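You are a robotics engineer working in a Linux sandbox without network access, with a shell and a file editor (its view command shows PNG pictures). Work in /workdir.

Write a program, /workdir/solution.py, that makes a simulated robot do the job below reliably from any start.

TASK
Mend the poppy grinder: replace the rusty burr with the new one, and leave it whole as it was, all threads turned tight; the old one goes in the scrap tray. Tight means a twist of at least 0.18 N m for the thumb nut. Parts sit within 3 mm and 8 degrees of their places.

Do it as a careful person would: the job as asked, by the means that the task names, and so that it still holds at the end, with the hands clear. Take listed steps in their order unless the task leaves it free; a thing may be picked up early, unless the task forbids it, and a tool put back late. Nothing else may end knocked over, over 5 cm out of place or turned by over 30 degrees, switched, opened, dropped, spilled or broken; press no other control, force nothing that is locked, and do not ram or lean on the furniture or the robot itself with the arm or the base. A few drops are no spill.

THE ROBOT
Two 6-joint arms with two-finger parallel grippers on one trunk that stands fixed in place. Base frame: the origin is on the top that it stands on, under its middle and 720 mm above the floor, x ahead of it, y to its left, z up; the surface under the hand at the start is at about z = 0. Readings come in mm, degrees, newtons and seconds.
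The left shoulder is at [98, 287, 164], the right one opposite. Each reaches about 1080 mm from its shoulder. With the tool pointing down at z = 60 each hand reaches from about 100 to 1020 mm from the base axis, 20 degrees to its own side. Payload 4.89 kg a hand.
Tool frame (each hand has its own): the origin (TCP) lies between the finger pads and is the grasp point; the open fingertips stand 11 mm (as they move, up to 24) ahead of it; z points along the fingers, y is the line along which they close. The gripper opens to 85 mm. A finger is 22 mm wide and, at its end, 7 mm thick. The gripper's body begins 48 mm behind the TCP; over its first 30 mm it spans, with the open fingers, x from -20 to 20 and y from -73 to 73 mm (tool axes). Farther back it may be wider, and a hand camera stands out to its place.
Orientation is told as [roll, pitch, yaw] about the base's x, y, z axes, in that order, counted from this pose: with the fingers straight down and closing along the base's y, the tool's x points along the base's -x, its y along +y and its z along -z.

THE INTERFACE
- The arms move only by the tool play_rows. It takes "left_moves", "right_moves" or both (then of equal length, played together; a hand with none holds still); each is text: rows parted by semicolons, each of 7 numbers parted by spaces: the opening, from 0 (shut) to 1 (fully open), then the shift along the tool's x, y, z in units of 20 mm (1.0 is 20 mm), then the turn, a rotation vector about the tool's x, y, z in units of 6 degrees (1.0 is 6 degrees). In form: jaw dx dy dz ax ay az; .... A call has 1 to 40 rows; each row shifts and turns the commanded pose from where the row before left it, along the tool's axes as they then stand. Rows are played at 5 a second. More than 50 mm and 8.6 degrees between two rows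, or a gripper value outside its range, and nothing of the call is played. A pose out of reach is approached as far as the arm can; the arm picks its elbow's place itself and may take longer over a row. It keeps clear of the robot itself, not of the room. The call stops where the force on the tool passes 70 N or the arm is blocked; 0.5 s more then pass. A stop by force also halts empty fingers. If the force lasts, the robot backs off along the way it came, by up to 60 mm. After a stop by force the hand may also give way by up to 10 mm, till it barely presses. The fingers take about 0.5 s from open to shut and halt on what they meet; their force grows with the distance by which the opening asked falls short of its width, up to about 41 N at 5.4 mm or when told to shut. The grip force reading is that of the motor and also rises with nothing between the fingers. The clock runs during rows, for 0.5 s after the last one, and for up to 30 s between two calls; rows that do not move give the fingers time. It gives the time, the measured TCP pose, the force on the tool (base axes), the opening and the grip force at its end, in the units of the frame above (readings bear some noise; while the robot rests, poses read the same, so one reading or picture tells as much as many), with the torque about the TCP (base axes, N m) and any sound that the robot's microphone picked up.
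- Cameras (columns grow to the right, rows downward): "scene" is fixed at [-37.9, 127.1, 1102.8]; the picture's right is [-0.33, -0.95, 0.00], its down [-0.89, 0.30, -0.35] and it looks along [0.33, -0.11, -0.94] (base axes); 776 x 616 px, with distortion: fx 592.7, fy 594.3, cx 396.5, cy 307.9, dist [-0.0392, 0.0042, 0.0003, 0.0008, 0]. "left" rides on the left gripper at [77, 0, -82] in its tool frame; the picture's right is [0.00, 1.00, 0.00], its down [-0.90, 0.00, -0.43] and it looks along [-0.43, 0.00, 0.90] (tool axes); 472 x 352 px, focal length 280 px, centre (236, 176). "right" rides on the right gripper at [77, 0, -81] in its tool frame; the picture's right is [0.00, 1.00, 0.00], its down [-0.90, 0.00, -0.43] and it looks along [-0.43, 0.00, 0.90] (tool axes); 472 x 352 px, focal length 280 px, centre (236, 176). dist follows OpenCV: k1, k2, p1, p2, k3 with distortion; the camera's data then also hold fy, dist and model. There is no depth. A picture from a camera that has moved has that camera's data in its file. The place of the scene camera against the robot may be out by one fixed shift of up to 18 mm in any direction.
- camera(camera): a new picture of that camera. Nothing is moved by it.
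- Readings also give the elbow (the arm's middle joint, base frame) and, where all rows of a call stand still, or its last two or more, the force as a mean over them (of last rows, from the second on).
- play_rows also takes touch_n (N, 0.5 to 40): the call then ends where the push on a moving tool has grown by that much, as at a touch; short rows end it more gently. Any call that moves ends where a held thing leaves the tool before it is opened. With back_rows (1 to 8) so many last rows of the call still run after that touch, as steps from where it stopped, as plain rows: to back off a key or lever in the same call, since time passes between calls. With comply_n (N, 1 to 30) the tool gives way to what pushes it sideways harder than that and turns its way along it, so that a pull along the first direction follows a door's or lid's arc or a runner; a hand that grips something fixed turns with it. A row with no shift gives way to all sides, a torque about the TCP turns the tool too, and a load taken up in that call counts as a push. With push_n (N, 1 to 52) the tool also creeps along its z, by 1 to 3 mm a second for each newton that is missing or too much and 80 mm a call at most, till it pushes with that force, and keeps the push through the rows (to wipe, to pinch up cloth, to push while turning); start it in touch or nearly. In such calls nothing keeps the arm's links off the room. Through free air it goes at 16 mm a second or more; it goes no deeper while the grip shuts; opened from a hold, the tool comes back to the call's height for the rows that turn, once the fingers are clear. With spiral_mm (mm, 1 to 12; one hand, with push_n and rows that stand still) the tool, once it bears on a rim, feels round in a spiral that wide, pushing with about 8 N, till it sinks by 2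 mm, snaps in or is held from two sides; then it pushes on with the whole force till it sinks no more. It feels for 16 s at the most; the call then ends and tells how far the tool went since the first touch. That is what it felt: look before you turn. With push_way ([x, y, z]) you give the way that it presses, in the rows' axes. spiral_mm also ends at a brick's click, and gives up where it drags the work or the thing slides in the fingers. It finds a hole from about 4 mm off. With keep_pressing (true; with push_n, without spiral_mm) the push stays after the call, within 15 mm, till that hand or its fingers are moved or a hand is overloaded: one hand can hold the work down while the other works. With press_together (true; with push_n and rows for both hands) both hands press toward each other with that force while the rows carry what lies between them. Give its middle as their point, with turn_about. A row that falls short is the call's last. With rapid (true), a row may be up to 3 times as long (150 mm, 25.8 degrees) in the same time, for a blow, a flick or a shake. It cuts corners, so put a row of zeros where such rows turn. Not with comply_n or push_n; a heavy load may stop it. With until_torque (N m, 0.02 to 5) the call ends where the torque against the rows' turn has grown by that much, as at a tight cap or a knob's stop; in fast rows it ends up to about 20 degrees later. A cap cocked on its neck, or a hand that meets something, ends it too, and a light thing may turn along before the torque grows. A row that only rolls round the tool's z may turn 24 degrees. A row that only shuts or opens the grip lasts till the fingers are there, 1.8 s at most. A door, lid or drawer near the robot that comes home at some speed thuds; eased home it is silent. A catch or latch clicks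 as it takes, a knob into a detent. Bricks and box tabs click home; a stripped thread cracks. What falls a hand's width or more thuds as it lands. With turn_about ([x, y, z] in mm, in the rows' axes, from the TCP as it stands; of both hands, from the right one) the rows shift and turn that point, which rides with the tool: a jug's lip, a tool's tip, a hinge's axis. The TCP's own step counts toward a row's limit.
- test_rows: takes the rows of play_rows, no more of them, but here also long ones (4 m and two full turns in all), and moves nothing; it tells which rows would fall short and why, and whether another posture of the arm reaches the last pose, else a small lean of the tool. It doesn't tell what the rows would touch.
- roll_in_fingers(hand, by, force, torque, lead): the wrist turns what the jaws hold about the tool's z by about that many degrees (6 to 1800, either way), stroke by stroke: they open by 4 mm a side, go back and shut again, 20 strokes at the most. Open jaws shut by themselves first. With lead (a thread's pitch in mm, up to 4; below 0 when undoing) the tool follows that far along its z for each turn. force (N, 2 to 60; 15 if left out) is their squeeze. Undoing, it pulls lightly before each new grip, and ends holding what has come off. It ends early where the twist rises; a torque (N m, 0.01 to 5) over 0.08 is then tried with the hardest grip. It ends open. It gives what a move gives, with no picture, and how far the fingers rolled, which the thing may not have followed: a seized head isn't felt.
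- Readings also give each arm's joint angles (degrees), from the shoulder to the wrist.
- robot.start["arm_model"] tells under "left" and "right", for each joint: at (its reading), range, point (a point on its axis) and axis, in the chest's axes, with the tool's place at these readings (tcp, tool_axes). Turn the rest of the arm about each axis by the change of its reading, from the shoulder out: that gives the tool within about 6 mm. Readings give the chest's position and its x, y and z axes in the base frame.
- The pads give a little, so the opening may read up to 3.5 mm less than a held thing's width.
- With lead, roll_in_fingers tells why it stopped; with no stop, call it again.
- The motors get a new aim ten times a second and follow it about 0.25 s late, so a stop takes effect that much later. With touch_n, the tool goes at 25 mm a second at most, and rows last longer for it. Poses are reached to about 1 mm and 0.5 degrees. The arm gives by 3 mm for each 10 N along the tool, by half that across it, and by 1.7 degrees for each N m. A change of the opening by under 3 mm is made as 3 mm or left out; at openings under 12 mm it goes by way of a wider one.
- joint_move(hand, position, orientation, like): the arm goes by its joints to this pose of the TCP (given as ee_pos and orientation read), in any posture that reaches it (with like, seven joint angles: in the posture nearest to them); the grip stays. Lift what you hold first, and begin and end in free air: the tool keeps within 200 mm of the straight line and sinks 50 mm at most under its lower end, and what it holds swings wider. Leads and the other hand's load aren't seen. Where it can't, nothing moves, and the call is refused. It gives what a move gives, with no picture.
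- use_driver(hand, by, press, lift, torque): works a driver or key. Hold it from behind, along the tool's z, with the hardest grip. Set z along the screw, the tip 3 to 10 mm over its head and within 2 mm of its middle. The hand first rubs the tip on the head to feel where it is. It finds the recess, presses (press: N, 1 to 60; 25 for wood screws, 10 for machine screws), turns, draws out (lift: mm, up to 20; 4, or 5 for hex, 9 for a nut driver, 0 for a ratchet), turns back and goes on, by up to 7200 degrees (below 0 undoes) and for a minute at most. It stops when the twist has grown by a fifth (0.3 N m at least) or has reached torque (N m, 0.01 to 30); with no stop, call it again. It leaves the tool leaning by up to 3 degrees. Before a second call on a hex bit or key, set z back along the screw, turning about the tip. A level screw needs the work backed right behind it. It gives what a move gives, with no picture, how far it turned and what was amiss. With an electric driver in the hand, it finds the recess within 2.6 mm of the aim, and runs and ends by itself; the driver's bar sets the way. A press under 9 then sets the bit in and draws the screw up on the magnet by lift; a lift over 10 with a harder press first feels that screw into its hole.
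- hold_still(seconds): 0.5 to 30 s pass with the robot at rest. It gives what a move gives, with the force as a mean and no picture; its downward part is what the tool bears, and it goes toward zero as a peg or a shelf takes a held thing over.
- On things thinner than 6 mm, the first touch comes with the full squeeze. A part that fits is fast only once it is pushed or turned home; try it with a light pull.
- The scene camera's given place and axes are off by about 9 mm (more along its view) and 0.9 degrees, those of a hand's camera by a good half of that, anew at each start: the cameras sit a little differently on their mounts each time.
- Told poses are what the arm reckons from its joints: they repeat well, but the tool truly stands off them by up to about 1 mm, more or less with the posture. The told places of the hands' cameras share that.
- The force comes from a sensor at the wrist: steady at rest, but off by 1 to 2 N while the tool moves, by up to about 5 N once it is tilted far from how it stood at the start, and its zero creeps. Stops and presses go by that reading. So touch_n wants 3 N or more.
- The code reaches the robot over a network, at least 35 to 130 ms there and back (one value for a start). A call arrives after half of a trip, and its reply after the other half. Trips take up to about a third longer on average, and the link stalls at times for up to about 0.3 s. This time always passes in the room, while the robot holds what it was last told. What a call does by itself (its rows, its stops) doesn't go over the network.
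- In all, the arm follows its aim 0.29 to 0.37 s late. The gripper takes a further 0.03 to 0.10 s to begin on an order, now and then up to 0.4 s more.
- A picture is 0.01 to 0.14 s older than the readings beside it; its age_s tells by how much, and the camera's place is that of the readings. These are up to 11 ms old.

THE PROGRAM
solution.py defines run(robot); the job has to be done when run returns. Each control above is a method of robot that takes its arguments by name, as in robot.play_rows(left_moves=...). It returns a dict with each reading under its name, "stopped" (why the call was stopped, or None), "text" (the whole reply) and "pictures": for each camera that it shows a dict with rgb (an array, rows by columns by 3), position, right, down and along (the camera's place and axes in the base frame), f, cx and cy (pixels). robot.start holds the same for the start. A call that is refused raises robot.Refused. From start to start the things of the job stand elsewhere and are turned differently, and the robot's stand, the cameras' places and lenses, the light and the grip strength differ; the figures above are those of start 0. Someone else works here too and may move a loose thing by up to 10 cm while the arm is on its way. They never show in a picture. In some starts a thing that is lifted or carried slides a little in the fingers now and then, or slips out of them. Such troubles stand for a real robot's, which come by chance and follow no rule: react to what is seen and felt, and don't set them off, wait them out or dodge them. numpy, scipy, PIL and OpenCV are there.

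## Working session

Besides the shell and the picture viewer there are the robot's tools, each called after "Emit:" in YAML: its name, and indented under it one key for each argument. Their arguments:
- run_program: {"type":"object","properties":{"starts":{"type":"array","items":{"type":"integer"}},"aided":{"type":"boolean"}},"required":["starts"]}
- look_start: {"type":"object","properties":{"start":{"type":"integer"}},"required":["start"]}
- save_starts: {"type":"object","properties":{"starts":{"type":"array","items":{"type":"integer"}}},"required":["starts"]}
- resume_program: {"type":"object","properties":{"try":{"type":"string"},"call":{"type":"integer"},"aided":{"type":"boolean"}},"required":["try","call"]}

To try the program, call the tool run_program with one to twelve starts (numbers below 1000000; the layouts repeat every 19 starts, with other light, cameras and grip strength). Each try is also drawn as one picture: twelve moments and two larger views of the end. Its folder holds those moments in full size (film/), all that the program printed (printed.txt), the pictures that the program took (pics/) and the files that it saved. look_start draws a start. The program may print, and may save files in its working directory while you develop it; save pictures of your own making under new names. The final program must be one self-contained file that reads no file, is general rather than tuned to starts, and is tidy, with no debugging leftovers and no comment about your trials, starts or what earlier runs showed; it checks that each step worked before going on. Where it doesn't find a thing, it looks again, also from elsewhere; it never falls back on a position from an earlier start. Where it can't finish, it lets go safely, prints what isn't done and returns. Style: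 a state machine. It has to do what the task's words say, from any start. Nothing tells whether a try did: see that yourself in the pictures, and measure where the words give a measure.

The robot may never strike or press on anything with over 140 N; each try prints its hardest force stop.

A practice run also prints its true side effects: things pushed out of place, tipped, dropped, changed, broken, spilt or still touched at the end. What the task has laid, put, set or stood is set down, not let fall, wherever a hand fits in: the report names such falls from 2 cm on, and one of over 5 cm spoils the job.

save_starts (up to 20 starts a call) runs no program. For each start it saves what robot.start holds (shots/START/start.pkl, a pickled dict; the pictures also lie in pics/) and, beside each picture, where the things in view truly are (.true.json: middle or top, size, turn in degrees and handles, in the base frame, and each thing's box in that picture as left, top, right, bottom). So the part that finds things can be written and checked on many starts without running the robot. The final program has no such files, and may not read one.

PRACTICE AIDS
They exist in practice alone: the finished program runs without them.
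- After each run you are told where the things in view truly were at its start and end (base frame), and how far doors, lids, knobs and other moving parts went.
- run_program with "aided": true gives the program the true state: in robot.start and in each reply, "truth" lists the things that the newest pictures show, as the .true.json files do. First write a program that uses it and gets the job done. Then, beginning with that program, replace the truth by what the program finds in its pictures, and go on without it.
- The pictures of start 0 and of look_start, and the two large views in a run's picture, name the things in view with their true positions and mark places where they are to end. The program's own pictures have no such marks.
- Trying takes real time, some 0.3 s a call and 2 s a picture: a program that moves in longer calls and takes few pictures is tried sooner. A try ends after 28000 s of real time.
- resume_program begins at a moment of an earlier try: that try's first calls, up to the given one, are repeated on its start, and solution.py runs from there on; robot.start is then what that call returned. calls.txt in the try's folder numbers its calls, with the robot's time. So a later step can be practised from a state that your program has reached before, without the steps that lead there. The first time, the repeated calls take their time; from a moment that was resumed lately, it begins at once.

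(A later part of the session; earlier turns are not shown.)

```bash
cd /workdir && ls && ls runs | tail -20 && ls runs/010_start6 && wc -l src/*.py
```

```text
__pycache__
dev
pics
runs
shots
solution.py
src
start0
tmp
009_start12
009_start13
009_start15
009_start2
009_start3
009_start4
009_start6
009_start7
009_start8
009_start9
010_start0
010_start1
010_start10
010_start13
010_start14
010_start16
010_start17
010_start18
010_start4
010_start6
calls.txt
film
film.png
log.txt
pics
printed.txt
solution.py
v_001.pkl
v_002.pkl
v_003.pkl
v_004.pkl
v_005.pkl
v_006.pkl
v_007.pkl
v_008.pkl
v_009.pkl
v_010.pkl
v_011.pkl
v_012.pkl
v_013.pkl
v_014.pkl
v_015.pkl
v_016.pkl
v_017.pkl
v_018.pkl
v_019.pkl
v_020.pkl
v_021.pkl
v_022.pkl
v_023.pkl
v_024.pkl
v_025.pkl
v_026.pkl
v_027.pkl
v_028.pkl
v_029.pkl
v_030.pkl
v_031.pkl
v_032.pkl
v_033.pkl
v_034.pkl
v_035.pkl
v_036.pkl
v_037.pkl
v_038.pkl
v_039.pkl
v_040.pkl
v_041.pkl
v_042.pkl
v_043.pkl
v_044.pkl
v_045.pkl
v_046.pkl
v_047.pkl
v_048.pkl
v_049.pkl
v_050.pkl
v_051.pkl
v_052.pkl
v_053.pkl
v_054.pkl
v_055.pkl
v_056.pkl
v_057.pkl
v_058.pkl
v_059.pkl
v_060.pkl
v_061.pkl
v_062.pkl
v_063.pkl
v_064.pkl
v_065.pkl
v_066.pkl
v_067.pkl
v_068.pkl
v_069.pkl
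v_070.pkl
v_071.pkl
v_072.pkl
v_073.pkl
v_074.pkl
v_075.pkl
v_076.pkl
v_077.pkl
v_078.pkl
v_079.pkl
v_080.pkl
v_081.pkl
v_082.pkl
v_083.pkl
v_084.pkl
v_085.pkl
v_086.pkl
v_087.pkl
v_088.pkl
v_089.pkl
v_090.pkl
   30 src/00_head.py
  139 src/10_geometry.py
  116 src/20_shapes.py
  216 src/30_view.py
   74 src/35_search.py
  151 src/40_parts.py
  170 src/45_world.py
  139 src/50_arm.py
  151 src/55_plans.py
  207 src/58_worker.py
  380 src/60_job.py
 1773 total
```

```bash
cd /workdir && cat src/00_head.py src/10_geometry.py src/50_arm.py
```

```text
"""Mend the poppy grinder: swap its rusty burr for the new one.

On the grinder's post sit, from below: burr, crank, collar, thumb nut. The
right arm takes them off, sets the rusty burr in the scrap tray, stacks the new
burr and the others back on, and tightens the nut. Everything is found by
fitting shapes to the pictures of the hand's camera. A state machine (Job)
picks each step from what is on the post, so after a slip or a miss it looks
again and carries on from there.
"""

import math
from contextlib import suppress
from enum import Enum, auto
from functools import cached_property, lru_cache
from typing import NamedTuple

import cv2
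import numpy as np
from scipy.spatial import ConvexHull
from scipy.spatial.transform import Rotation


class Trouble(Exception):
    """A step did not go as planned; the job may go on after a fresh look."""


class Stuck(Exception):
    """The job can't be finished."""


# --------------------------------------------------------------------------
# Geometry (mm, degrees; base frame unless said otherwise)
# --------------------------------------------------------------------------

EX, EY, EZ = np.eye(3)
FINGERS_DOWN = np.diag([-1.0, 1.0, -1.0])


def vec(x, y, z):
    return np.array([x, y, z], float)


def unit(v):
    return v / max(np.linalg.norm(v), 1e-9)


def at_height(p, z):
    return vec(p[0], p[1], z)


def apart(p, q):
    """Distance between two points as seen from above."""
    return math.hypot(p[0] - q[0], p[1] - q[1])


def wrap(angle, period=360.0):
    return (angle + period / 2) % period - period / 2


def heading(v):
    return math.degrees(math.atan2(v[1], v[0]))


def towards(angle):
    return vec(math.cos(math.radians(angle)), math.sin(math.radians(angle)), 0)


def rotation(degrees):
    """Matrix of a rotation vector given in degrees."""
    return cv2.Rodrigues(np.radians(np.asarray(degrees, float)))[0]


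def rotation_vector(matrix):
    return Rotation.from_matrix(matrix).as_rotvec(degrees=True)


def about_z(angle):
    return rotation(EZ * angle)


def angle_between(a, b):
    return math.degrees(math.atan2(np.linalg.norm(np.cross(a, b)), a @ b))


def tipping(axis):
    """The shortest rotation that takes the vertical to this axis."""
    hinge = np.cross(EZ, axis)
    if np.linalg.norm(hinge) < 1e-6:
        hinge = EX
    return rotation(unit(hinge) * angle_between(EZ, axis))


class Pose:
    """A frame: axes as the columns of R, origin at p."""

    def __init__(self, p=(0, 0, 0), R=None):
        self.p = np.array(p, float)
        self.R = np.eye(3) if R is None else R

    def __call__(self, points):
        return np.asarray(points, float) @ self.R.T + self.p

    def __matmul__(self, other):
        return Pose(self(other.p), self.R @ other.R)

    def inverse(self):
        return Pose(-self.p @ self.R, self.R.T)

    @property
    def axis(self):
        return self.R[:, 2]

    @property
    def tilt(self):
        return angle_between(self.axis, EZ)

    @property
    def yaw(self):
        return heading((tipping(self.axis).T @ self.R)[:, 0])


def standing(p, yaw=0.0):
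    return Pose(p, about_z(yaw))


def raised(pose, by):
    return Pose(pose.p + by * EZ, pose.R)


# The hand's frame has its origin at the TCP, z up the fingers and y along their closing.
CAMERA = vec(-77, 0, 82)


def fingertip(gap):
    """How far the fingertips stand ahead of the TCP at this opening."""
    link = 57.0
    return 24.0 - link + math.sqrt(link ** 2 - (gap / 2 - 5.5) ** 2)


def box(xs, ys, zs):
    return np.array([(x, y, z) for x in xs for y in ys for z in zs], float)


def sight_ahead(height):
    """How far ahead of an upright hand at this height its camera's axis meets the table."""
    return CAMERA[0] + 0.476 * (height + CAMERA[2])


def finger_boxes(gap):
    """Corners of boxes round the fingers, in the hand's frame."""
    root = vec(0, gap / 2, -fingertip(gap))
    finger = [box((-11.5, 11.5), (-0.3, 8), (0, 39)), box((-12, 12), (5, 16), (9, 45)),
              box((-20, 20), (2, 24), (39, 62)), box((-20, 20), (20, 45), (52, 75))]
    return [(corners + root) * [1, side, 1] for corners in finger for side in (-1, 1)]


@lru_cache(maxsize=None)
def hand_points(gap):
    """Points all through the fingers, the gripper's body, its camera and the wrist."""
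    bulk = [box((-20, 20), (-73, 73), (48, 78)), box((-98, -20), (-20, 20), (62, 104)),
            box((-45, 45), (-45, 45), (78, 250))]
    clouds = []
    for corners in finger_boxes(gap) + bulk:
        low, high = corners.min(0), corners.max(0)
        spacing = max(6.0, low[2] / 3)
        clouds.append(box(*(np.linspace(a, b, 2 + int((b - a) / spacing)) for a, b in zip(low, high))))
    return np.vstack(clouds)


# --------------------------------------------------------------------------
# Moving an arm
# --------------------------------------------------------------------------

FULL_OPENING = 85.0
WRIST_RANGE = 158.0


class Arm:
    """Moves are queued as rows and then played; aim is the pose that they lead to."""

    def __init__(self, robot, side):
        self.robot, self.side, self.reading = robot, side, robot.start
        self.base = vec(*robot.start["arm_model"][side]["point"][0])
        self.opening = min(self.gap, FULL_OPENING)
        self.aim, self.rows = self.hand, []

    def read(self, name):
        return np.array(self.reading[f"{self.side}_{name}"], float)

    @property
    def gap(self):
        return float(self.read("finger_gap"))

    @property
    def hand(self):
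        turn = Rotation.from_euler("xyz", self.read("orientation"), degrees=True)
        return Pose(self.read("ee_pos"), turn.as_matrix())

    def stance(self, pose):
        """For a pose of the hand: the way that the arm points, and how far it is stretched."""
        wrist = pose((0, 0, 242))
        out = math.sqrt(max(apart(wrist, self.base) ** 2 - 133 ** 2, 0))
        aside = math.degrees(math.atan2(133, out)) * (1 if self.side == "left" else -1)
        return heading(wrist - self.base) + aside, math.hypot(out - 100, wrist[2] - 164)

    def twist(self, pose):
        """How far the wrist is rolled in this pose."""
        return wrap(pose.yaw - self.stance(pose)[0])

    def twisted(self, p, twist):
        """The upright pose at this point in which the wrist is rolled by twist."""
        return standing(p, self.stance(Pose(p))[0] + twist)

    def reaches(self, pose):
        off_mast = min(apart(pose(point), (0, 0)) - radius for point, radius in
                       (((0, 0, 0), 130), ((0, 0, 242), 130), (CAMERA, 80)))
        return (200 < self.stance(pose)[1] < 805 and off_mast > 0
                and abs(self.twist(pose)) < WRIST_RANGE + 2 - 0.7 * pose.tilt)

    def path(self, start, goal, stride=40.0):
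        """Poses a row apart, from start to goal. Roll that can't be done on the way comes first."""
        yaw, last_yaw = (self.stance(pose)[0] + self.twist(pose) for pose in (start, goal))
        lean, last_lean = (rotation_vector(tipping(pose.axis)) for pose in (start, goal))
        swing = np.linalg.norm(last_lean - lean)
        count = math.ceil(max(np.linalg.norm(goal.p - start.p) / stride, swing / 6, 1))
        spare = 8.2 * count - swing
        roll = last_yaw - yaw - np.clip(last_yaw - yaw, -spare, spare)
        poses, yaw = self.rolls(start, roll), yaw + roll
        for u in np.linspace(0, 1, count + 1)[1:]:
            turn = rotation(lean + u * (last_lean - lean)) @ about_z(yaw + u * (last_yaw - yaw))
            poses.append(Pose(start.p + u * (goal.p - start.p), turn))
        return poses

    @staticmethod
    def rolls(start, by, stride=23.5):
        count = math.ceil(abs(by) / stride)
        return [start @ standing((0, 0, 0), angle) for angle in np.linspace(0, by, count + 1)[1:]]

    def follow(self, poses):
        for pose in poses:
            step = self.aim.inverse() @ pose
            row = (self.opening / FULL_OPENING, *FINGERS_DOWN @ step.p / 20,
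                   *FINGERS_DOWN @ rotation_vector(step.R) / 6)
            self.rows.append(" ".join(f"{value:.5f}" for value in row))
            self.aim = pose
        return self

    def to(self, goal, stride=40.0):
        return self.follow(self.path(self.aim, goal, stride))

    def rise(self, by, stride=40.0):
        return self.to(raised(self.aim, by), stride)

    def roll(self, by, stride=23.5):
        return self.follow(self.rolls(self.aim, by, stride))

    def orbit(self, point, by, stride=8.0):
        """Turn about the vertical through this point."""
        offset = Pose(-point) @ self.aim
        return self.follow([turn @ offset for turn in self.rolls(Pose(point), by, stride)])

    def wait(self, rows):
        return self.follow([self.aim] * rows)

    def open(self, gap, rows=2):
        self.opening = min(gap, FULL_OPENING)
        return self.wait(rows)

    def close(self):
        return self.open(0, 1)

    def play(self, **options):
        """Play the queued rows. True if they ended at the touch or twist that options ask for."""
        rows, self.rows = self.rows, []
        for first in range(0, len(rows), 40):
            moves = {f"{self.side}_moves": "; ".join(rows[first:first + 40])}
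            try:
                self.reading = self.robot.play_rows(**moves, **options)
            except self.robot.Refused as refusal:
                self.aim = self.hand
                raise Trouble(str(refusal)) from refusal
            stopped = self.reading["stopped"]
            if stopped or "push_n" in options:
                self.aim = self.hand
            if stopped and (not options or "left the tool" in stopped):
                raise Trouble(stopped)
            if stopped:
                return True
        if np.linalg.norm(self.hand.p - self.aim.p) > 10:
            raise Trouble("the arm fell short of its aim")
        return False

    def go_exactly(self, goal, point=(0, 0, 0)):
        """Go to a pose in free air and make up for the way by which this point is off."""
        self.to(goal, 20).wait(2).play()
        error = goal(point) - self.hand(point)
        if apart(error, (0, 0)) > 0.5:
            self.to(Pose(self.aim.p + 0.8 * error, self.aim.R)).wait(2).play()

    def steady_torque(self):
        """The torque about the vertical, as the median of several readings at rest."""
        readings = [self.read("wrist_torque")[2]]
        for _ in range(4):
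            self.reading = self.robot.hold_still(seconds=0.5)
            readings.append(self.read("wrist_torque")[2])
        return float(np.median(readings))
```

```bash
cd /workdir && cat src/60_job.py
```

```text
# --------------------------------------------------------------------------
# The job, as a state machine
# --------------------------------------------------------------------------

OVERVIEWS = [(200, 70, 0), (380, 70, 0), (220, -40, -35), (220, 130, 45)]     # x, y, yaw
OVERVIEW_HEIGHT = 390.0
GRINDER_VIEWS = [(-30, 230), (150, 200), (60, 160), (-60, 160), (-150, 165)]  # twist, height
STROKE = 2 * WRIST_RANGE
THREAD_START = 7.4          # so far over its seat the nut meets the thread
TORQUE_AIM, TORQUE_ENOUGH = 0.30, 0.24
PATIENCE = 16


class State(Enum):
    CHOOSE = auto()
    MAKE_ROOM = auto()
    SURVEY = auto()
    UNSCREW = auto()
    TAKE_OFF = auto()
    FETCH = auto()
    PUT_ASIDE = auto()
    SCRAP = auto()
    MOUNT = auto()
    START_THREAD = auto()
    SCREW_DOWN = auto()
    TIGHTEN = auto()
    INSPECT = auto()
    RECOVER = auto()
    GIVE_UP = auto()
    END = auto()


class Job:
    """Each state is the method of its name, and gives the next state."""

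    def __init__(self, robot):
        self.bench = bench = Bench()
        self.worker = Worker(robot, bench)
        self.arm, self.idle_arm = self.worker.arm, Arm(robot, "left")
        self.wanted = [bench.new_burr, bench.crank, bench.collar, bench.nut]
        self.stack = []             # the parts on the post, from below
        self.amiss = set()          # those of them that have to be put on again
        self.part = None            # the part being worked on
        self.crank_yaw = None       # the way that the crank pointed at first
        self.drag = 3.0             # how far tightening the nut turns the crank back
        self.room_made = self.scrapped = self.tight = False

    def run(self):
        state, troubles = State.CHOOSE, 0
        while state is not State.END:
            try:
                state = getattr(self, state.name.lower())()
            except Trouble as trouble:
                troubles += 1
                print(f"{state.name}: {trouble}")
                state = State.RECOVER if troubles < PATIENCE else State.GIVE_UP
            except Stuck as reason:
                print(f"{state.name}: {reason}")
                state = State.GIVE_UP

    def stack_is_sound(self):
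        return self.stack == self.wanted[:len(self.stack)] and not self.amiss

    def choose(self):
        bench, worker = self.bench, self.worker
        if not self.room_made:
            return State.MAKE_ROOM
        if self.crank_yaw is None:
            return State.SURVEY
        if worker.load:
            if worker.grasp.ready and worker.load is bench.old_burr:
                return State.SCRAP
            is_next = self.stack_is_sound() and worker.load is self.wanted[len(self.stack)]
            return State.MOUNT if worker.grasp.ready and is_next else State.PUT_ASIDE
        if not self.stack_is_sound():
            self.part = self.stack[-1]
            return State.UNSCREW if self.part is bench.nut else State.TAKE_OFF
        if not self.scrapped or self.stack != self.wanted:
            self.part = self.wanted[len(self.stack)] if self.scrapped else bench.old_burr
            return State.FETCH
        self.part = bench.nut
        return State.INSPECT if self.tight else State.SCREW_DOWN

    # Getting ready

    def make_room(self):
        """Swing the left arm out and back, away from the bench."""
        arm = self.idle_arm
        start, end = arm.aim, 132.0
        way, radius = heading(start.p - arm.base), apart(start.p, arm.base)
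        for u in np.linspace(0, 1, 2 + int(abs(end - way) / 4.8))[1:]:
            p = arm.base + (radius + u * (540 - radius)) * towards(way + u * (end - way))
            z = start.p[2] + min(1, 3 * u) * (400 - start.p[2])
            arm.to(standing(at_height(p, z), start.yaw + u * (end - way)), 49)
        arm.play()
        self.room_made = True
        return State.CHOOSE

    def survey(self):
        """Find the grinder, the tray and the new burr, and learn how the camera sits."""
        bench, worker = self.bench, self.worker
        for x, y, yaw in OVERVIEWS:
            self.arm.to(standing((x, y, OVERVIEW_HEIGHT), yaw)).wait(1).play()
            overview = worker.look()
            found = bench.spot_grinder(overview, vec(x, y, 0) + sight_ahead(OVERVIEW_HEIGHT) * towards(yaw))
            if credible(found) and self.measure_grinder(found.pose, overview):
                break
        else:
            raise Stuck("the grinder is nowhere to be seen")
        bench.learn_colour_cast(overview)
        self.stack = [bench.old_burr, bench.crank, bench.collar, bench.nut]
        seen = worker.see_on_post(bench.crank, bench.grinder.yaw) or bench.grinder
        for part in self.stack:
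            part.note(standing(worker.over_post(part.seat), seen.yaw))
        overview = overview.without([])
        for thing in (bench.tray, bench.new_burr):
            found = bench.spot(thing, overview, bench.grinder((0, 75, 0)), 330)
            if credible(found):
                thing.note(found.pose)
            else:
                worker.locate(thing)
        self.crank_yaw = seen.yaw
        return State.CHOOSE

    def measure_grinder(self, pose, overview):
        """Look at the grinder from all round, and fit it and the camera's seat to those views."""
        bench, arm = self.bench, self.arm
        bench.lens.offset = Pose()
        pose, views = standing(at_height(pose.p, 0), pose.yaw), [overview]
        for twist, height in GRINDER_VIEWS:
            goal = arm.twisted(at_height(pose.p, height), twist)
            if arm.reaches(goal):
                arm.to(goal).wait(1).play()
                views.append(self.worker.look())
                pose = calibrate(bench.whole, pose, views, bench.lens)
        bench.grinder = standing(at_height(pose.p, 0), pose.yaw)
        return len(views) > 3 and credible(sighting(bench.whole, pose, views))

    # Taking apart

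    def unscrew(self):
        """Turn the nut up its thread, stroke by stroke, till it can be lifted off."""
        worker, nut = self.worker, self.bench.nut
        lead = PITCH * STROKE / 360
        self.tight = False
        worker.reach_for(nut, worker.nut_grasp(-WRIST_RANGE))
        for _ in range(12):
            worker.regrip_nut(-WRIST_RANGE)
            rise = min(lead, nut.seat + THREAD_START + 1 - nut.pose.p[2])
            nut.note(raised(nut.pose, rise))
            self.arm.roll(STROKE).rise(rise)
            if not worker.pull_is_resisted():
                worker.take(nut, worker.nut_grasp(WRIST_RANGE))
                return self.lift_off()
        raise Trouble("the thumb nut won't come off")

    def take_off(self):
        bench, worker, part = self.bench, self.worker, self.part
        if part is bench.crank:
            part.note(worker.see_on_post(part, part.pose.yaw) or part.pose)
            self.stack[0].note(standing(self.stack[0].pose.p, part.pose.yaw))
        z = part.pose.p[2] if part.pose.p[2] > part.seat + 3.5 else part.seat
        across = (bench.crank.pose.yaw if bench.crank in self.stack else self.crank_yaw) + 180
        grasps = [grasp for grasp in upright_grasps(part, standing(worker.over_post(z), part.pose.yaw))
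                  if self.arm.reaches(grasp.hand)]
        worker.grip(part, min(grasps, key=lambda grasp: abs(wrap(grasp.hand.yaw - across))))
        return self.lift_off()

    def lift_off(self):
        """Draw the top part, which is in the fingers, straight up off the post."""
        self.amiss.discard(self.stack.pop())
        way = POST_TOP + HEADROOM - self.worker.load_pose.p[2]
        self.arm.rise(10, 4).rise(max(way - 10, 0), 13).wait(1).play()
        self.worker.check_hold()
        return State.CHOOSE

    # Loose parts

    def fetch(self):
        worker, part = self.worker, self.part
        worker.measure(part)
        if part is self.bench.old_burr and self.bench.is_scrapped():
            self.scrapped = True
            return State.CHOOSE
        worker.grip(part, plan_grasp(self.arm, self.bench, part))
        self.arm.rise(15, 8).wait(1).play()
        worker.check_hold()
        return State.CHOOSE

    def put_aside(self):
        worker, part = self.worker, self.worker.load
        worker.set_down(plan_parking(self.arm, self.bench, part, worker.hold, worker.grasp), BOARD_TOP)
        if not worker.recognise(part, worker.look_closely(part, part.last_place, self.arm.aim.yaw),
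                                part.last_place):
            worker.locate(part)
        return State.CHOOSE

    def scrap(self):
        bench, worker = self.bench, self.worker
        worker.locate(bench.tray)
        floor = bench.tray.pose((0, 0, TRAY_FLOOR))
        if not bench.on_board(floor, 30):
            floor += 8 * unit(at_height(bench.grinder((0, 75, 0)) - floor, 0))
        worker.set_down(plan_scrapping(self.arm, bench, worker.hold, worker.grasp, floor), floor[2])
        self.check_tray()
        return State.CHOOSE

    def check_tray(self):
        bench, worker = self.bench, self.worker
        view = worker.locate(bench.tray)
        if not worker.recognise(bench.old_burr, view, bench.tray.last_place):
            worker.locate(bench.old_burr)
        self.scrapped = bench.is_scrapped()

    # Putting together

    def lined_up(self, z):
        """The hand's pose in which its load is over the post at this height, turned to fit."""
        bench, part, hold = self.bench, self.worker.load, self.worker.hold
        point = self.worker.over_post(z)
        if hold.tilt < 2.5:
            hold = standing(hold.p, hold.yaw)
        if part is bench.nut:
            yaw = self.arm.twisted(point, WRIST_RANGE - 1).yaw + hold.yaw
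        else:
            yaw = self.crank_yaw + 180 + hold.yaw
        if part.period:
            flats = self.stack[0].pose.yaw if self.stack else self.crank_yaw + self.drag
            yaw += wrap(flats - yaw, 60)
        return standing(point, yaw) @ hold.inverse()

    def mount(self):
        bench, worker, arm, part = self.bench, self.worker, self.arm, self.worker.load
        worker.travel(self.lined_up(POST_TOP + HEADROOM))
        worker.check_hold()
        if worker.hold.tilt > 9:
            raise Trouble(f"the {part.name} sits askew in the fingers")
        arm.go_exactly(self.lined_up(POST_TOP + 7), worker.hold.p)
        worker.slide_down_post(THREAD_START + 2 if part is bench.nut else 8.5)
        if part is bench.nut:
            return State.START_THREAD
        error = wrap(self.crank_yaw + self.drag - worker.load_pose.yaw)
        if part is bench.crank and abs(error) > 1.5:
            arm.orbit(worker.load_pose.p, error, 4).wait(1).play()
        worker.release()
        self.stack.append(part)
        seen = worker.see_on_post(part, self.crank_yaw)
        if seen and seen.p[2] > part.seat + 5:
            part.note(seen)
            self.amiss.add(part)
        else:
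            part.note(standing(worker.over_post(part.seat), part.pose.yaw))
        return State.CHOOSE

    def start_thread(self):
        """Turn the nut in under a light push, till a pull shows that the thread has caught."""
        worker, arm, nut = self.worker, self.arm, self.bench.nut
        for _ in range(3):
            start, axis = arm.aim, worker.load_pose.p
            arm.rise(-1.5).orbit(axis, 4 - STROKE).play(until_torque=0.15)
            if worker.pull_is_resisted():
                worker.load = None
                nut.note(Pose(worker.over_post(nut.seat + THREAD_START - PITCH)))
                self.stack.append(nut)
                return State.SCREW_DOWN
            arm.to(raised(start, 2)).play()
            arm.rise(-8, 2).play(touch_n=4)
            arm.wait(5).play(push_n=6, spiral_mm=3)
        raise Trouble("the thumb nut doesn't catch the thread")

    def screw_down(self):
        """Run the nut down till it meets the collar."""
        worker, arm, nut = self.worker, self.arm, self.bench.nut
        if not worker.grips(nut.width):
            worker.reach_for(nut, worker.nut_grasp(WRIST_RANGE))
        for _ in range(11):
            worker.regrip_nut(WRIST_RANGE)
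            met = arm.roll(-STROKE).play(until_torque=0.12)
            turned = WRIST_RANGE - arm.twist(arm.hand)
            nut.note(Pose(worker.over_post(max(nut.seat, nut.pose.p[2] - PITCH * turned / 360))))
            if met and nut.pose.p[2] < nut.seat + 2.5:
                return State.TIGHTEN
            if met and turned < 45:
                break
        self.amiss.add(nut)
        raise Trouble("the thumb nut doesn't run down its thread")

    def tighten(self):
        """Turn the nut on in small steps, measuring the twist at rest after each."""
        worker, arm = self.worker, self.arm
        grasp = worker.nut_grasp(120)
        arm.open(grasp.width + 14, 1).to(grasp.hand).wait(2).play()
        zero = arm.steady_torque()
        worker.regrip_nut(120)
        best = 0.0
        for _ in range(26):
            arm.roll(-10, 5).wait(2).play()
            if arm.read("wrist_torque")[2] - zero > 0.17:
                best = max(best, arm.steady_torque() - zero)
            if best >= TORQUE_AIM:
                break
        arm.open(grasp.width + CLEARANCE).rise(35, 12).play()
        if best < TORQUE_ENOUGH:
            raise Trouble("the thumb nut isn't tight yet")
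        self.tight = True
        print(f"The thumb nut is tightened to {best:.2f} N m.")
        return State.CHOOSE

    def inspect(self):
        """Look the finished work over; what is wrong is done again."""
        bench, worker = self.bench, self.worker
        crank, nut = (worker.see_on_post(part, self.crank_yaw) for part in (bench.crank, bench.nut))
        if nut is None or nut.p[2] > bench.nut.seat + 2.8:
            self.amiss.add(bench.nut)
        if crank and abs(wrap(crank.yaw - self.crank_yaw)) > 6:
            self.drag -= wrap(crank.yaw - self.crank_yaw)
            self.amiss.add(bench.crank)
        self.check_tray()
        if self.amiss or not self.scrapped:
            raise Trouble("the work doesn't pass")
        self.withdraw()
        print("Done: the new burr is in, the nut is tight and the rusty burr is in the scrap tray.")
        return State.END

    # When things go wrong

    def recover(self):
        """Get clear, and find out where the part that was worked on is now."""
        worker, arm, part = self.worker, self.arm, self.part
        if worker.load and worker.grips(worker.grasp.width):
            way = POST_TOP + HEADROOM - worker.load_pose.p[2] if self.near_post() else 25
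            if not arm.rise(max(way, 5), 5).play(touch_n=20):
                return State.PUT_ASIDE
        dropped, worker.load = worker.load, None
        if dropped:
            dropped.last_place = dropped.middle(worker.load_pose)
        on_post = part in self.stack or dropped and self.near_post()
        arm.open(max(arm.gap + CLEARANCE, 45)).rise(max(5, min(70, 180 - arm.aim.p[2])), 15).play()
        if on_post:
            seen = worker.see_on_post(part, self.crank_yaw)
            if seen:
                part.note(seen)
            if seen and dropped:
                self.stack.append(part)
                self.amiss.add(part)
            if not seen and not dropped:
                self.stack.remove(part)
                self.amiss.discard(part)
                part.pose = None
        return State.CHOOSE

    def near_post(self):
        return apart(self.arm.hand.p, self.bench.grinder.p) < 45

    def withdraw(self):
        """Leave the hand open, high over the board."""
        place = self.bench.grinder((0, 75, 280))
        self.worker.travel(self.arm.twisted(place, 0), FULL_OPENING)

    def give_up(self):
        """Set down what is held, get clear, and tell what isn't done."""
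        bench, worker, arm = self.bench, self.worker, self.arm
        with suppress(Trouble, Stuck):
            if worker.load:
                worker.set_down(plan_parking(arm, bench, worker.load, worker.hold, worker.grasp),
                                BOARD_TOP)
        with suppress(Trouble):
            if worker.load:
                arm.rise(-arm.aim.p[2], 5).play(touch_n=5)
            arm.open(arm.gap + CLEARANCE).rise(max(5, 220 - arm.aim.p[2]), 15).play()
        undone = [f"the {part.name} is not in its place" for part in self.wanted
                  if part not in self.stack or part in self.amiss or bench.old_burr in self.stack]
        undone += ["the thumb nut is not tightened"] * (not self.tight)
        undone += ["the rusty burr is not in the scrap tray"] * (not self.scrapped)
        print("Not done: " + "; ".join(undone or ["the last check"]) + ".")
        return State.END


def run(robot):
    Job(robot).run()
```

```bash
cd /workdir && cat src/58_worker.py
```

```text
# --------------------------------------------------------------------------
# Skills of the working arm
# --------------------------------------------------------------------------

HEADROOM = 14.0
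SEARCH_HEIGHT = 300.0
SEARCH_PLACES = [(0, 130), (-200, 130), (-200, -30), (180, -30), (160, 150), (0, -110), (0, 270)]


class Worker:
    """The right arm and its camera. load is the part that it carries, hold its pose in the hand."""

    def __init__(self, robot, bench):
        self.robot, self.bench, self.arm = robot, bench, Arm(robot, "right")
        self.load = self.grasp = self.hold = None

    @property
    def load_pose(self):
        return self.arm.hand @ self.hold

    def over_post(self, z):
        return at_height(self.bench.grinder.p, z)

    def cloud(self, opening):
        """Points all through the hand and its load, in the hand's frame."""
        if self.load:
            return np.vstack([hand_points(round(self.grasp.width)), self.hold(self.load.shape.corners)])
        return hand_points(round(opening))

    def travel(self, goal, opening=60.0):
        """Up, across over all that stands in the way, and down. An empty hand opens on the way."""
        arm, cloud = self.arm, self.cloud(max(opening, self.arm.opening))
        obstacles = Obstacles(self.bench.hulls())
        level = max(pose.p[2] + obstacles.rise(pose(cloud), 24) + HEADROOM
                    for pose in [arm.aim, *arm.path(arm.aim, goal)])
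        if level > arm.aim.p[2]:
            arm.rise(level - arm.aim.p[2], 20)
        if not self.load:
            arm.open(opening, 0)
        arm.to(raised(goal, max(0, level - goal.p[2]))).to(goal, 25).wait(1).play()

    # Looking

    def look(self):
        picture = self.robot.camera(camera="right")["pictures"]["right"]
        hand = self.arm.hand
        return View(picture, hand, [hand(box) for box in finger_boxes(self.arm.gap)], self.bench.lens)

    def look_for(self, thing, place, height, yaw, ahead=0.0):
        """A view of the place where the thing may be; None if there is nowhere to look from."""
        obstacles = Obstacles(self.bench.hulls(but=[thing, self.bench.tray]))
        pose = viewpoint(self.arm, self.cloud(FULL_OPENING), obstacles, place, height, yaw, ahead)
        if pose is None:
            return None
        self.travel(pose, FULL_OPENING)
        view = self.look()
        if self.load:
            return view.without([self.load_pose(hull) for hull in self.load.shape.hulls])
        return view

    def look_closely(self, thing, place, yaw):
        return self.look_for(thing, place, 92 + 0.45 * thing.shape.size, yaw)

    def recognise(self, thing, view, place):
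        """Note the thing's pose if the view shows it at the place."""
        found = self.bench.spot(thing, view, place, 25) if view else None
        if credible(found):
            thing.note(found.pose)
        return credible(found)

    def guesses(self, thing):
        """Places where the thing may be: where it last was, then what is seen of it from higher up."""
        places = [self.bench.grinder((x, y, 0)) for x, y in SEARCH_PLACES]
        if thing.last_place is not None:
            yield thing.last_place
            thing.pose = None
            places.sort(key=lambda place: apart(place, thing.last_place))
            places.insert(0, thing.last_place)
        for turn in (0, 110, -110):
            for place in places:
                view = self.look_for(thing, place, SEARCH_HEIGHT, self.arm.stance(Pose(place))[0] + turn,
                                     sight_ahead(SEARCH_HEIGHT))
                found = self.bench.spot(thing, view, place, 170) if view else None
                if found and found.score > 0.42:
                    yield thing.middle(found.pose)

    def locate(self, thing):
        """Find a loose thing. Gives the close view that shows it."""
        for place in self.guesses(thing):
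            view = self.look_closely(thing, place, self.arm.aim.yaw)
            if self.recognise(thing, view, place):
                return view
        raise Stuck(f"the {thing.name} is nowhere to be seen")

    def measure(self, part):
        """Find a loose part and take its pose from two sides."""
        first = self.locate(part)
        turn = -80 if self.arm.twist(first.hand) > 0 else 80
        views = [first, self.look_closely(part, part.last_place, first.hand.yaw + turn)]
        found = self.bench.refine(part, part.pose, [view for view in views if view])
        if not credible(found) or views[1] and views[1].support(part.shape, found.pose).edges < 0.33:
            raise Trouble(f"the {part.name} is not where it just was")
        part.note(found.pose)

    def view_post(self, yaw):
        self.travel(standing(self.over_post(160), yaw), 50)
        return self.look()

    def see_on_post(self, part, yaw):
        """The part's pose if it is seen on the post, else None. yaw is the crank's."""
        for turn in (180, 100):
            found = self.bench.spot_on_post(part, self.view_post(yaw + turn), yaw)
            if credible(found):
                return found.pose
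        return None

    # Gripping and carrying

    def grips(self, width):
        return abs(self.arm.gap - width) < 2.2

    def reach_for(self, part, grasp):
        """Bring the open fingers down round the part."""
        self.travel(raised(grasp.hand, 35), grasp.width + CLEARANCE)
        self.arm.go_exactly(raised(grasp.hand, 30))
        if self.arm.rise(-30, 5).wait(1).play(touch_n=7):
            raise Trouble(f"the fingers met something on their way to the {part.name}")

    def grip(self, part, grasp):
        arm = self.arm
        self.reach_for(part, grasp)
        arm.close().play()
        if part.period == 60 and 1.2 < arm.gap - grasp.width < 3.5 and grasp.width == part.width:
            arm.open(grasp.width + 10, 1).roll(-math.copysign(25, arm.twist(arm.aim))).close().play()
        if not self.grips(grasp.width):
            raise Trouble(f"the fingers missed the {part.name}")
        self.take(part, grasp)

    def take(self, part, grasp):
        self.load, self.grasp, self.hold = part, grasp, grasp.hand.inverse() @ part.pose
        part.pose = None

    def check_hold(self):
        """Make sure that the load is still there, and see how it now sits between the pads."""
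        if not self.grips(self.grasp.width):
            raise Trouble(f"the {self.load.name} has slipped")
        found = self.bench.spot_in_hand(self.load, self.look(), self.hold)
        if found.support.edges > 0.4:
            self.hold = self.arm.hand.inverse() @ found.pose

    def release(self):
        part, self.load = self.load, None
        part.note(self.load_pose)
        self.arm.open(self.grasp.width + CLEARANCE).rise(35, 12).play()

    def set_down(self, hand, ground):
        """Lower the load from over this pose till it stands on the ground there, and let go."""
        self.travel(raised(hand, 28))
        self.check_hold()
        corners = self.load.shape.corners
        self.arm.rise(ground + 12 - self.load_pose(corners)[:, 2].min(), 12).play()
        touched = self.arm.rise(-32, 4).play(touch_n=4)
        if not touched or self.load_pose(corners)[:, 2].min() > ground + 10:
            self.bench.bumps.append(self.load_pose(corners))
            raise Trouble(f"there is no firm ground for the {self.load.name} there")
        self.release()

    # Work at the post

    def slide_down_post(self, slack):
        """Lower the load along the post, feeling for its hole where it catches."""
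        arm, part = self.arm, self.load
        for attempt in range(6):
            arm.rise(part.seat - 5 - self.load_pose.p[2], 3).play(touch_n=5)
            if self.load_pose.p[2] > part.seat + slack and attempt:
                self.check_hold()
            if self.load_pose.p[2] < part.seat + slack:
                return
            if part is self.bench.crank and attempt % 2:
                sweep, hub = 6 * attempt, self.load_pose.p
                arm.wait(2).orbit(hub, sweep, 4).orbit(hub, -2 * sweep, 4).orbit(hub, sweep, 4)
                arm.play(push_n=5)
            else:
                arm.wait(5).play(push_n=6, spiral_mm=4)
        raise Trouble(f"the {part.name} won't go down the post")

    def nut_grasp(self, twist):
        nut = self.bench.nut
        return Grasp(self.arm.twisted(self.over_post(nut.pose.p[2] + nut.grip), twist), nut.width)

    def regrip_nut(self, twist):
        """Open, roll the wrist back to this twist and take the nut on the post again."""
        grasp = self.nut_grasp(twist)
        self.arm.open(grasp.width + 14, 1).to(grasp.hand).close().play()
        if not self.grips(grasp.width):
            raise Trouble("the fingers missed the thumb nut")

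    def pull_is_resisted(self):
        """Pull lightly on what the fingers hold; if it doesn't come, ease off again."""
        arm = self.arm
        arm.rise(3.5).wait(2).play()
        resisted = arm.aim.p[2] - arm.hand.p[2] > 1.6
        if resisted:
            arm.rise(-3.5)
        return resisted
```

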